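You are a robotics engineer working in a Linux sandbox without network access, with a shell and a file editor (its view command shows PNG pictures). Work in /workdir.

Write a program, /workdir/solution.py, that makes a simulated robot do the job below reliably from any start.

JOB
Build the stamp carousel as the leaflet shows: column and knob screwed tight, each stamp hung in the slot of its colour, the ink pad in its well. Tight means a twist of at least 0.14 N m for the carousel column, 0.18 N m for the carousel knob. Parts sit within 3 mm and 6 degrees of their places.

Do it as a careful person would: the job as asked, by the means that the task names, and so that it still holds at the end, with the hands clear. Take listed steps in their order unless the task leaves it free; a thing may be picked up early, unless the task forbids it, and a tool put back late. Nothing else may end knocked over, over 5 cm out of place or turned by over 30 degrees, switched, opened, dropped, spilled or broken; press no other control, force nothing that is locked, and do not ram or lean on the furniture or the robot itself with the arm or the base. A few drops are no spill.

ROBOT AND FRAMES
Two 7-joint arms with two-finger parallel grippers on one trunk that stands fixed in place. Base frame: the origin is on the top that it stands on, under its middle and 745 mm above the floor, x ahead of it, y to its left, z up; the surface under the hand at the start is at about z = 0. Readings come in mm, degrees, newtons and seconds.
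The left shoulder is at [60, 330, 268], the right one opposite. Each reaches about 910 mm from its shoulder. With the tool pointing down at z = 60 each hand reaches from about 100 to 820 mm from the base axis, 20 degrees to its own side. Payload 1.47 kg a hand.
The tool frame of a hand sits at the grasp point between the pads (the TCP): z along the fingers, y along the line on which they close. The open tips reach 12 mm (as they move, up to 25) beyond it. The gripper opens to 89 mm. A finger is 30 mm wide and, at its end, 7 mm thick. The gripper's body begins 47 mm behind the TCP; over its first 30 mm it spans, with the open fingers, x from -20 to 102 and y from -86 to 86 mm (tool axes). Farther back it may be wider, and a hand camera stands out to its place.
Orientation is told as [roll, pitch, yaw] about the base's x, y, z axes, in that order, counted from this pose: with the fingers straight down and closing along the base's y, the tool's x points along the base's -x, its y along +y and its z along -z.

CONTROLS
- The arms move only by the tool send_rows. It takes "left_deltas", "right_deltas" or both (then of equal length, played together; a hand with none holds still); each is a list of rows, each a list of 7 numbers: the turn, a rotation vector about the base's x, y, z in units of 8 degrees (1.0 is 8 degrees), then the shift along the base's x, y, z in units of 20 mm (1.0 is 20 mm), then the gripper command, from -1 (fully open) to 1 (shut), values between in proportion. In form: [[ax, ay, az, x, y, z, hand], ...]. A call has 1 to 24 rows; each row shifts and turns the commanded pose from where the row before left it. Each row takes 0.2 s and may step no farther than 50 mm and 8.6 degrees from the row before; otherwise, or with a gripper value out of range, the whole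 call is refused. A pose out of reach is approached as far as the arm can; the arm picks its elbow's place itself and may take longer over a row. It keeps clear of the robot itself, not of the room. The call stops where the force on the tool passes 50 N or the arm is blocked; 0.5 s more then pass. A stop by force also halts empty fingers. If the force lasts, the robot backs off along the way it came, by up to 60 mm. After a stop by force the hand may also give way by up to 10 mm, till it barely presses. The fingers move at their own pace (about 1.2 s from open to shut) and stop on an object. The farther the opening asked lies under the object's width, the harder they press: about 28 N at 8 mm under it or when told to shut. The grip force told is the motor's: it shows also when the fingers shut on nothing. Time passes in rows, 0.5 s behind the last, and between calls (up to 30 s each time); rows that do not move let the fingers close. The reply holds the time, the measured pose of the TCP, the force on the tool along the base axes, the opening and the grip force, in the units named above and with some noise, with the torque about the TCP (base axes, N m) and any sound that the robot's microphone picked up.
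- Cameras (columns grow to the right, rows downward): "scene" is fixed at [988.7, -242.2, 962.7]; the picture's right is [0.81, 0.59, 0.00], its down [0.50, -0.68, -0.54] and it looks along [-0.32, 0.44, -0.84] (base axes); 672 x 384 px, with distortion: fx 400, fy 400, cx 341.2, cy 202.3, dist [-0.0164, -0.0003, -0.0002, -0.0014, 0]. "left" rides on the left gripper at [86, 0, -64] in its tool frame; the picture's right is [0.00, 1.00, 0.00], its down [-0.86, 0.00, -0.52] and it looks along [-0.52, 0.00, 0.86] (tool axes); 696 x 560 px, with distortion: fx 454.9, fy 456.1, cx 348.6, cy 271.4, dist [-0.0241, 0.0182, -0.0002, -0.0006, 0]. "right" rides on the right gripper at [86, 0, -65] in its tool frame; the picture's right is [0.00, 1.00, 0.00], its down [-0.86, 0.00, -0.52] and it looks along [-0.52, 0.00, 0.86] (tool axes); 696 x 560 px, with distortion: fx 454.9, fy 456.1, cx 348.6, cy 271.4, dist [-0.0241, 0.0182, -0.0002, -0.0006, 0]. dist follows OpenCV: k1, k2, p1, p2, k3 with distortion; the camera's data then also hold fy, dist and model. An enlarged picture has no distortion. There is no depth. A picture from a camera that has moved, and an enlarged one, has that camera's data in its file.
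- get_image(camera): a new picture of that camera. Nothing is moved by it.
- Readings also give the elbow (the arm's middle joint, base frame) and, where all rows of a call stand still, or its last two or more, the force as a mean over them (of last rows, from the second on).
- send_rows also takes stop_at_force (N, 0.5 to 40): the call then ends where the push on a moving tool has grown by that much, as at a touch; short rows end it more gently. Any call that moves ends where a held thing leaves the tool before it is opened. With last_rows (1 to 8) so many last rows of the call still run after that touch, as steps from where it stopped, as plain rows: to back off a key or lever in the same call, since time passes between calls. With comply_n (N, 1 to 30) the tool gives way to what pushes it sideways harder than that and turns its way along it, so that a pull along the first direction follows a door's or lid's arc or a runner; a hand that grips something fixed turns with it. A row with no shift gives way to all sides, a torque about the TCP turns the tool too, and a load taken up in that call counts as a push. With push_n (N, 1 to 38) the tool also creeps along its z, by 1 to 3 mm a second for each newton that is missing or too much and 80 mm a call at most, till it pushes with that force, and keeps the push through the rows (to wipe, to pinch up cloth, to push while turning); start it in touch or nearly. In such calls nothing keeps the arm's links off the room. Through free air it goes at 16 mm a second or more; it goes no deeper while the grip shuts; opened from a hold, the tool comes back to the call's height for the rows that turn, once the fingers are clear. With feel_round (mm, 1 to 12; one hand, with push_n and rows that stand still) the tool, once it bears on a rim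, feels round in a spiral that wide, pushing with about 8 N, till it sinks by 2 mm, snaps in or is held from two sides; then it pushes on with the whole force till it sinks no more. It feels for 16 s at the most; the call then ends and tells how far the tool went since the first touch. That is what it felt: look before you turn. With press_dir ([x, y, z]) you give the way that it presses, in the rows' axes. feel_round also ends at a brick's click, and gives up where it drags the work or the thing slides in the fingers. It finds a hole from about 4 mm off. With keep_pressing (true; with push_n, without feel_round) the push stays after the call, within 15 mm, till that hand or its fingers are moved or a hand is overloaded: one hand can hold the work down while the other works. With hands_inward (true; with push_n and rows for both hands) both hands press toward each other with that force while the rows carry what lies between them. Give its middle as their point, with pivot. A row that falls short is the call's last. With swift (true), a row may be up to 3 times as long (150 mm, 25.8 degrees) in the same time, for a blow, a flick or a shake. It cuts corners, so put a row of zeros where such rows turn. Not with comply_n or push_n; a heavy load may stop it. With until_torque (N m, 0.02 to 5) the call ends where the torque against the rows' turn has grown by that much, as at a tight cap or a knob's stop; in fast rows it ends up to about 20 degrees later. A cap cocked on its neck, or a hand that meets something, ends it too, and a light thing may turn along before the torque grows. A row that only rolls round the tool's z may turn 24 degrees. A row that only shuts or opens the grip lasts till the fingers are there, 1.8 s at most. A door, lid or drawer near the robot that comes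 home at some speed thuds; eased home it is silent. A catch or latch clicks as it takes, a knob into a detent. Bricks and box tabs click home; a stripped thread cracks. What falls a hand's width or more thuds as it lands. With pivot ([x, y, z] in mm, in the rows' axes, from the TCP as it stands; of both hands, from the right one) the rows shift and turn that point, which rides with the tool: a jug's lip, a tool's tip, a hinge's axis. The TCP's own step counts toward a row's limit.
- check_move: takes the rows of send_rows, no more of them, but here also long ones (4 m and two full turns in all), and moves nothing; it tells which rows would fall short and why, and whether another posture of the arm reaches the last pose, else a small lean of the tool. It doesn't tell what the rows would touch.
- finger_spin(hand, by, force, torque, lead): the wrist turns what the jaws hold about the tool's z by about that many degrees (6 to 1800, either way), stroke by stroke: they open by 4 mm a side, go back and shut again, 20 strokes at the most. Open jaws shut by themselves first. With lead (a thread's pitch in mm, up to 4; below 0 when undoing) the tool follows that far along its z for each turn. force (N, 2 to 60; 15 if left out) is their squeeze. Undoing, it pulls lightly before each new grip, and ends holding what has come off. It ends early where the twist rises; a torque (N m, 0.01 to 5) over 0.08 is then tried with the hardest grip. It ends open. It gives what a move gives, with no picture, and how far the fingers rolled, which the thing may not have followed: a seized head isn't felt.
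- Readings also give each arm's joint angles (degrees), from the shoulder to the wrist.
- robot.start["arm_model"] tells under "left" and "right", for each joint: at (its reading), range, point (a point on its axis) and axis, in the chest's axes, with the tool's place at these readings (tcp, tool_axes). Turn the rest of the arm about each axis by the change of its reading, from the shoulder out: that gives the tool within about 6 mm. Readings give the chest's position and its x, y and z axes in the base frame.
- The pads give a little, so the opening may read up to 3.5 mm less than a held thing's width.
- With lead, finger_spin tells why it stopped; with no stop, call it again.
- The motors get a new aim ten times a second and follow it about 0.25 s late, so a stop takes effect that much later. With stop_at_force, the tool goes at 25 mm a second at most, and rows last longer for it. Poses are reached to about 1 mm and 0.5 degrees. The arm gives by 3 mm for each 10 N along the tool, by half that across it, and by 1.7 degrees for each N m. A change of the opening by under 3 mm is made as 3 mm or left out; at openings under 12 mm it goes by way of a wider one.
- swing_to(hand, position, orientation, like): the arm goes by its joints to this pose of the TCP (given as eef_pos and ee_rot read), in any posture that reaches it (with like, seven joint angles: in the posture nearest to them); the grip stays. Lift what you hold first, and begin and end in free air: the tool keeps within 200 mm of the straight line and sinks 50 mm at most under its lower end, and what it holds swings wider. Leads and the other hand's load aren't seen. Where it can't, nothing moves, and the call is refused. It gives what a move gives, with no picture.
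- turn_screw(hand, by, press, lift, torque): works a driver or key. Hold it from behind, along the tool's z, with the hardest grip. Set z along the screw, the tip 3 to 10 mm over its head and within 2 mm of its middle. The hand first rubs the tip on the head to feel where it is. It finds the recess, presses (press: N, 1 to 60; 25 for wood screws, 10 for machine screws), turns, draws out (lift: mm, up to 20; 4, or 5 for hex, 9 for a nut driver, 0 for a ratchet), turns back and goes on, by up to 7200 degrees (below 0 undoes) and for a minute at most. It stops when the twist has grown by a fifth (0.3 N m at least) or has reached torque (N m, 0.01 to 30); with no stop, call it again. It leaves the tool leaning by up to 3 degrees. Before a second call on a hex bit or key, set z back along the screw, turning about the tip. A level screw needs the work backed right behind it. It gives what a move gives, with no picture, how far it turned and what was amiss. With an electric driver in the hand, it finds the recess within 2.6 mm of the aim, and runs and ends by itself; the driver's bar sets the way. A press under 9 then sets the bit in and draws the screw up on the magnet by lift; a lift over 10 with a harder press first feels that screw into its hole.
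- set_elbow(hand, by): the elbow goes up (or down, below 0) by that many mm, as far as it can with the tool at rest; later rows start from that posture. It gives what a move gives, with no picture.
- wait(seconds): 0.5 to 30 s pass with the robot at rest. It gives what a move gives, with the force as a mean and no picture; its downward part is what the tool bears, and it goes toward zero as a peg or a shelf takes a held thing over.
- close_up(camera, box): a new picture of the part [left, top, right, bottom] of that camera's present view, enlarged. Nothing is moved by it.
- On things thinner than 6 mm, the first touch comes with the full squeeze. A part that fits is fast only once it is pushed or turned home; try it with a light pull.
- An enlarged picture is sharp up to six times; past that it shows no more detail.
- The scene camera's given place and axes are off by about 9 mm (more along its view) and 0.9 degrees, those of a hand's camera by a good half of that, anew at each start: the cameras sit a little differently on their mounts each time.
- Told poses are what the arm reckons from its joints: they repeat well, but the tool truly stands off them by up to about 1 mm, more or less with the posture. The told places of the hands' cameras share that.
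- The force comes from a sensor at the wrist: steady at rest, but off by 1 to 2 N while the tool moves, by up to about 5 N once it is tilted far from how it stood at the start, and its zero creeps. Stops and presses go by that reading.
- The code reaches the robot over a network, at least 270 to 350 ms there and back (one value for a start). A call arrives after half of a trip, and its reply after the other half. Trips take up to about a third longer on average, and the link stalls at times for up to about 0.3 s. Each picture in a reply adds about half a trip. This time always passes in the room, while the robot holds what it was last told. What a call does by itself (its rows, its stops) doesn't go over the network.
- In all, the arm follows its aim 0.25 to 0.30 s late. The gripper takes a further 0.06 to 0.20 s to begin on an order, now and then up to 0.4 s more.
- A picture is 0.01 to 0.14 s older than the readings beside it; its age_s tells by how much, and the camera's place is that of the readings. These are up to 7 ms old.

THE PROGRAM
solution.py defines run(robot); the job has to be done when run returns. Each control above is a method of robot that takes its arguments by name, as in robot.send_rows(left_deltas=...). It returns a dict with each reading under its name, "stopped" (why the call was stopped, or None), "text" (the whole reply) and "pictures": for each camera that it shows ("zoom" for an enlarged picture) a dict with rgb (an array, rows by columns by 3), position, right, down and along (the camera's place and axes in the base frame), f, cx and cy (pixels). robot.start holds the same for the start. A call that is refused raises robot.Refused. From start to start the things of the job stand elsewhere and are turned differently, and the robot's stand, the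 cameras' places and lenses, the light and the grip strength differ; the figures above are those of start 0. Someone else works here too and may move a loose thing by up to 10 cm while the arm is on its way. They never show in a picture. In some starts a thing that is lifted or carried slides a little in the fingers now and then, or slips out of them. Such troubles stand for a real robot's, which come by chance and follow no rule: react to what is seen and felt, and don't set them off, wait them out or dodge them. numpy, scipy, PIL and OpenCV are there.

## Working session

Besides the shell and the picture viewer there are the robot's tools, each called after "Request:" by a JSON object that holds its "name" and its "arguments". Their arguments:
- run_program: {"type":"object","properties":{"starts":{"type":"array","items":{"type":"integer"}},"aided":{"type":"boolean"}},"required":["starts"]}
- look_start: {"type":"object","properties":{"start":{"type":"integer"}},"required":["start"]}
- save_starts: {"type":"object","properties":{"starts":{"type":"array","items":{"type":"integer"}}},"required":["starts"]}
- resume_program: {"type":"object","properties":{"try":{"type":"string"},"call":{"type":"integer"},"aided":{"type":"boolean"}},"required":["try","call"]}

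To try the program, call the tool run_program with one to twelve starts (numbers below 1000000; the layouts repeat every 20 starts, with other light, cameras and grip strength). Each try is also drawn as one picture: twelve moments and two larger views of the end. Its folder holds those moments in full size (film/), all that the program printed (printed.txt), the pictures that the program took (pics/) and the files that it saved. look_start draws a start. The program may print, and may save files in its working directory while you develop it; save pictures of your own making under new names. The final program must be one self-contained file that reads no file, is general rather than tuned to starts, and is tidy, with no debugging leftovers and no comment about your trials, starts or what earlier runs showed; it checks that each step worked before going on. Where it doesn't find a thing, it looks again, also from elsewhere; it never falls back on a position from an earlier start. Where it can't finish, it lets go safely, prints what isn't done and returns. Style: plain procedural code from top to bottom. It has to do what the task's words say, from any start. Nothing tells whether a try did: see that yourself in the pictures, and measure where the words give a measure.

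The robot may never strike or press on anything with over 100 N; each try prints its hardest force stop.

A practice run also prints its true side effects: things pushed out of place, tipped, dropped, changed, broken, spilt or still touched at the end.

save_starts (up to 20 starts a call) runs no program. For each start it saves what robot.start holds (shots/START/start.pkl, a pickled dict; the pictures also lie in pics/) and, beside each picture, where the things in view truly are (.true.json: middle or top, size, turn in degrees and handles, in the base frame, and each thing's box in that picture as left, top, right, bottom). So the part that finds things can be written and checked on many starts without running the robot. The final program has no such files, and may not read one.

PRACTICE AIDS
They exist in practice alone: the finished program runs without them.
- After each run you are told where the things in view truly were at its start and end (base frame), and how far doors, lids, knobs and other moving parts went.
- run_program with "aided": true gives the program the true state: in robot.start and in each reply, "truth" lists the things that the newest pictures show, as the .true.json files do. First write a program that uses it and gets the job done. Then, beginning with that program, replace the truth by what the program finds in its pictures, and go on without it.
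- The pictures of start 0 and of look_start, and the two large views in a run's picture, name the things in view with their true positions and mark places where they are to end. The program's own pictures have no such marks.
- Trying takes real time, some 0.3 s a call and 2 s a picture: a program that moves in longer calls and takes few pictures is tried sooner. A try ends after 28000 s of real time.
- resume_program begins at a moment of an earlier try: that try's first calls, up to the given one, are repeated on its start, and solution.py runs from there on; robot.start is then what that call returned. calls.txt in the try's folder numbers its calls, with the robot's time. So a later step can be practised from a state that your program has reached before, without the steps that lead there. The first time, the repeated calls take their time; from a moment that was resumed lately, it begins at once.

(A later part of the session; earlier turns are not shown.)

View /workdir/runs/055_start1200/film.png

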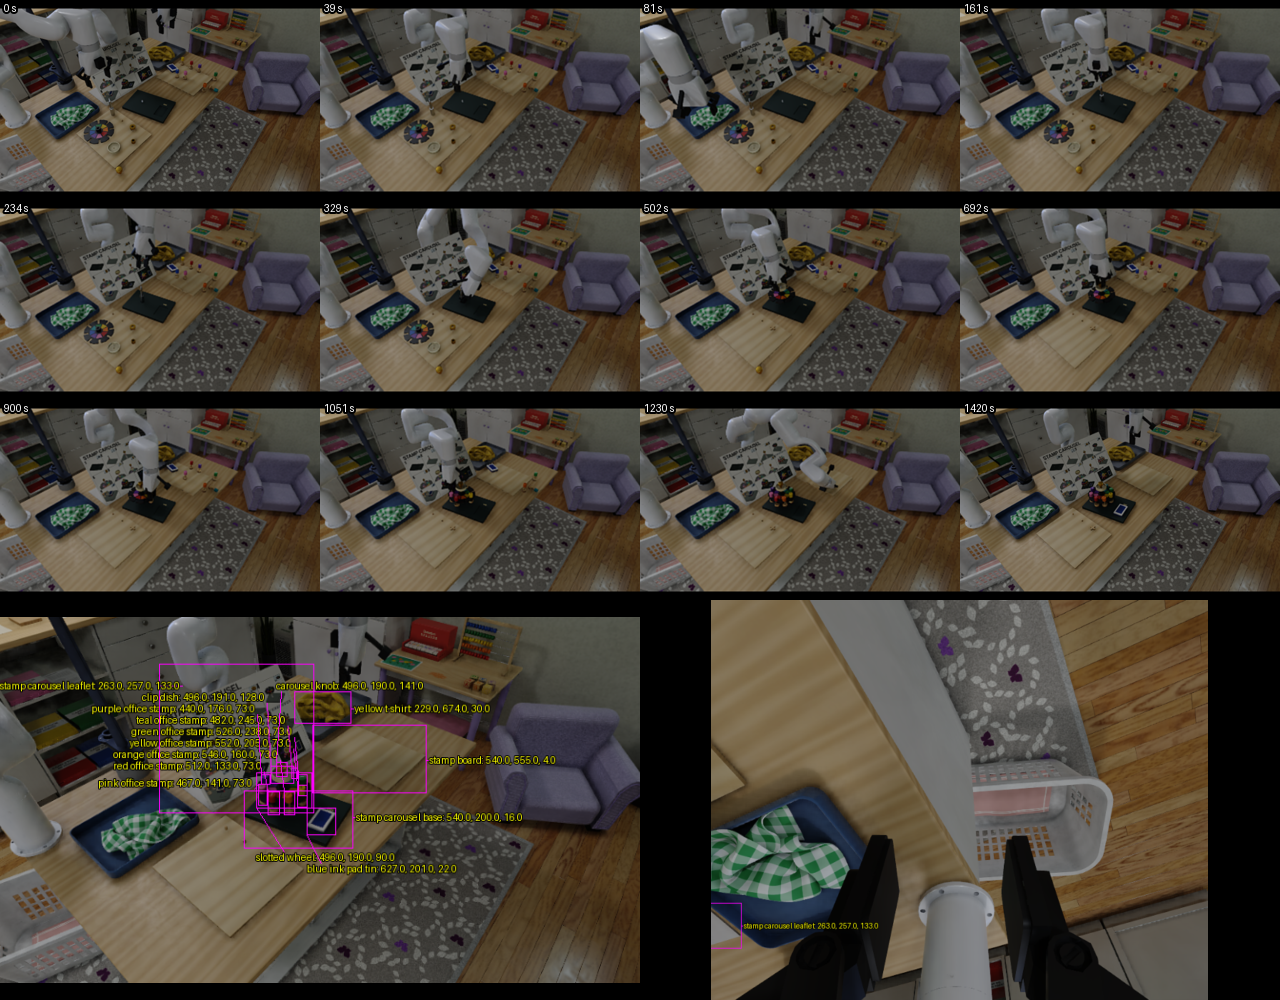

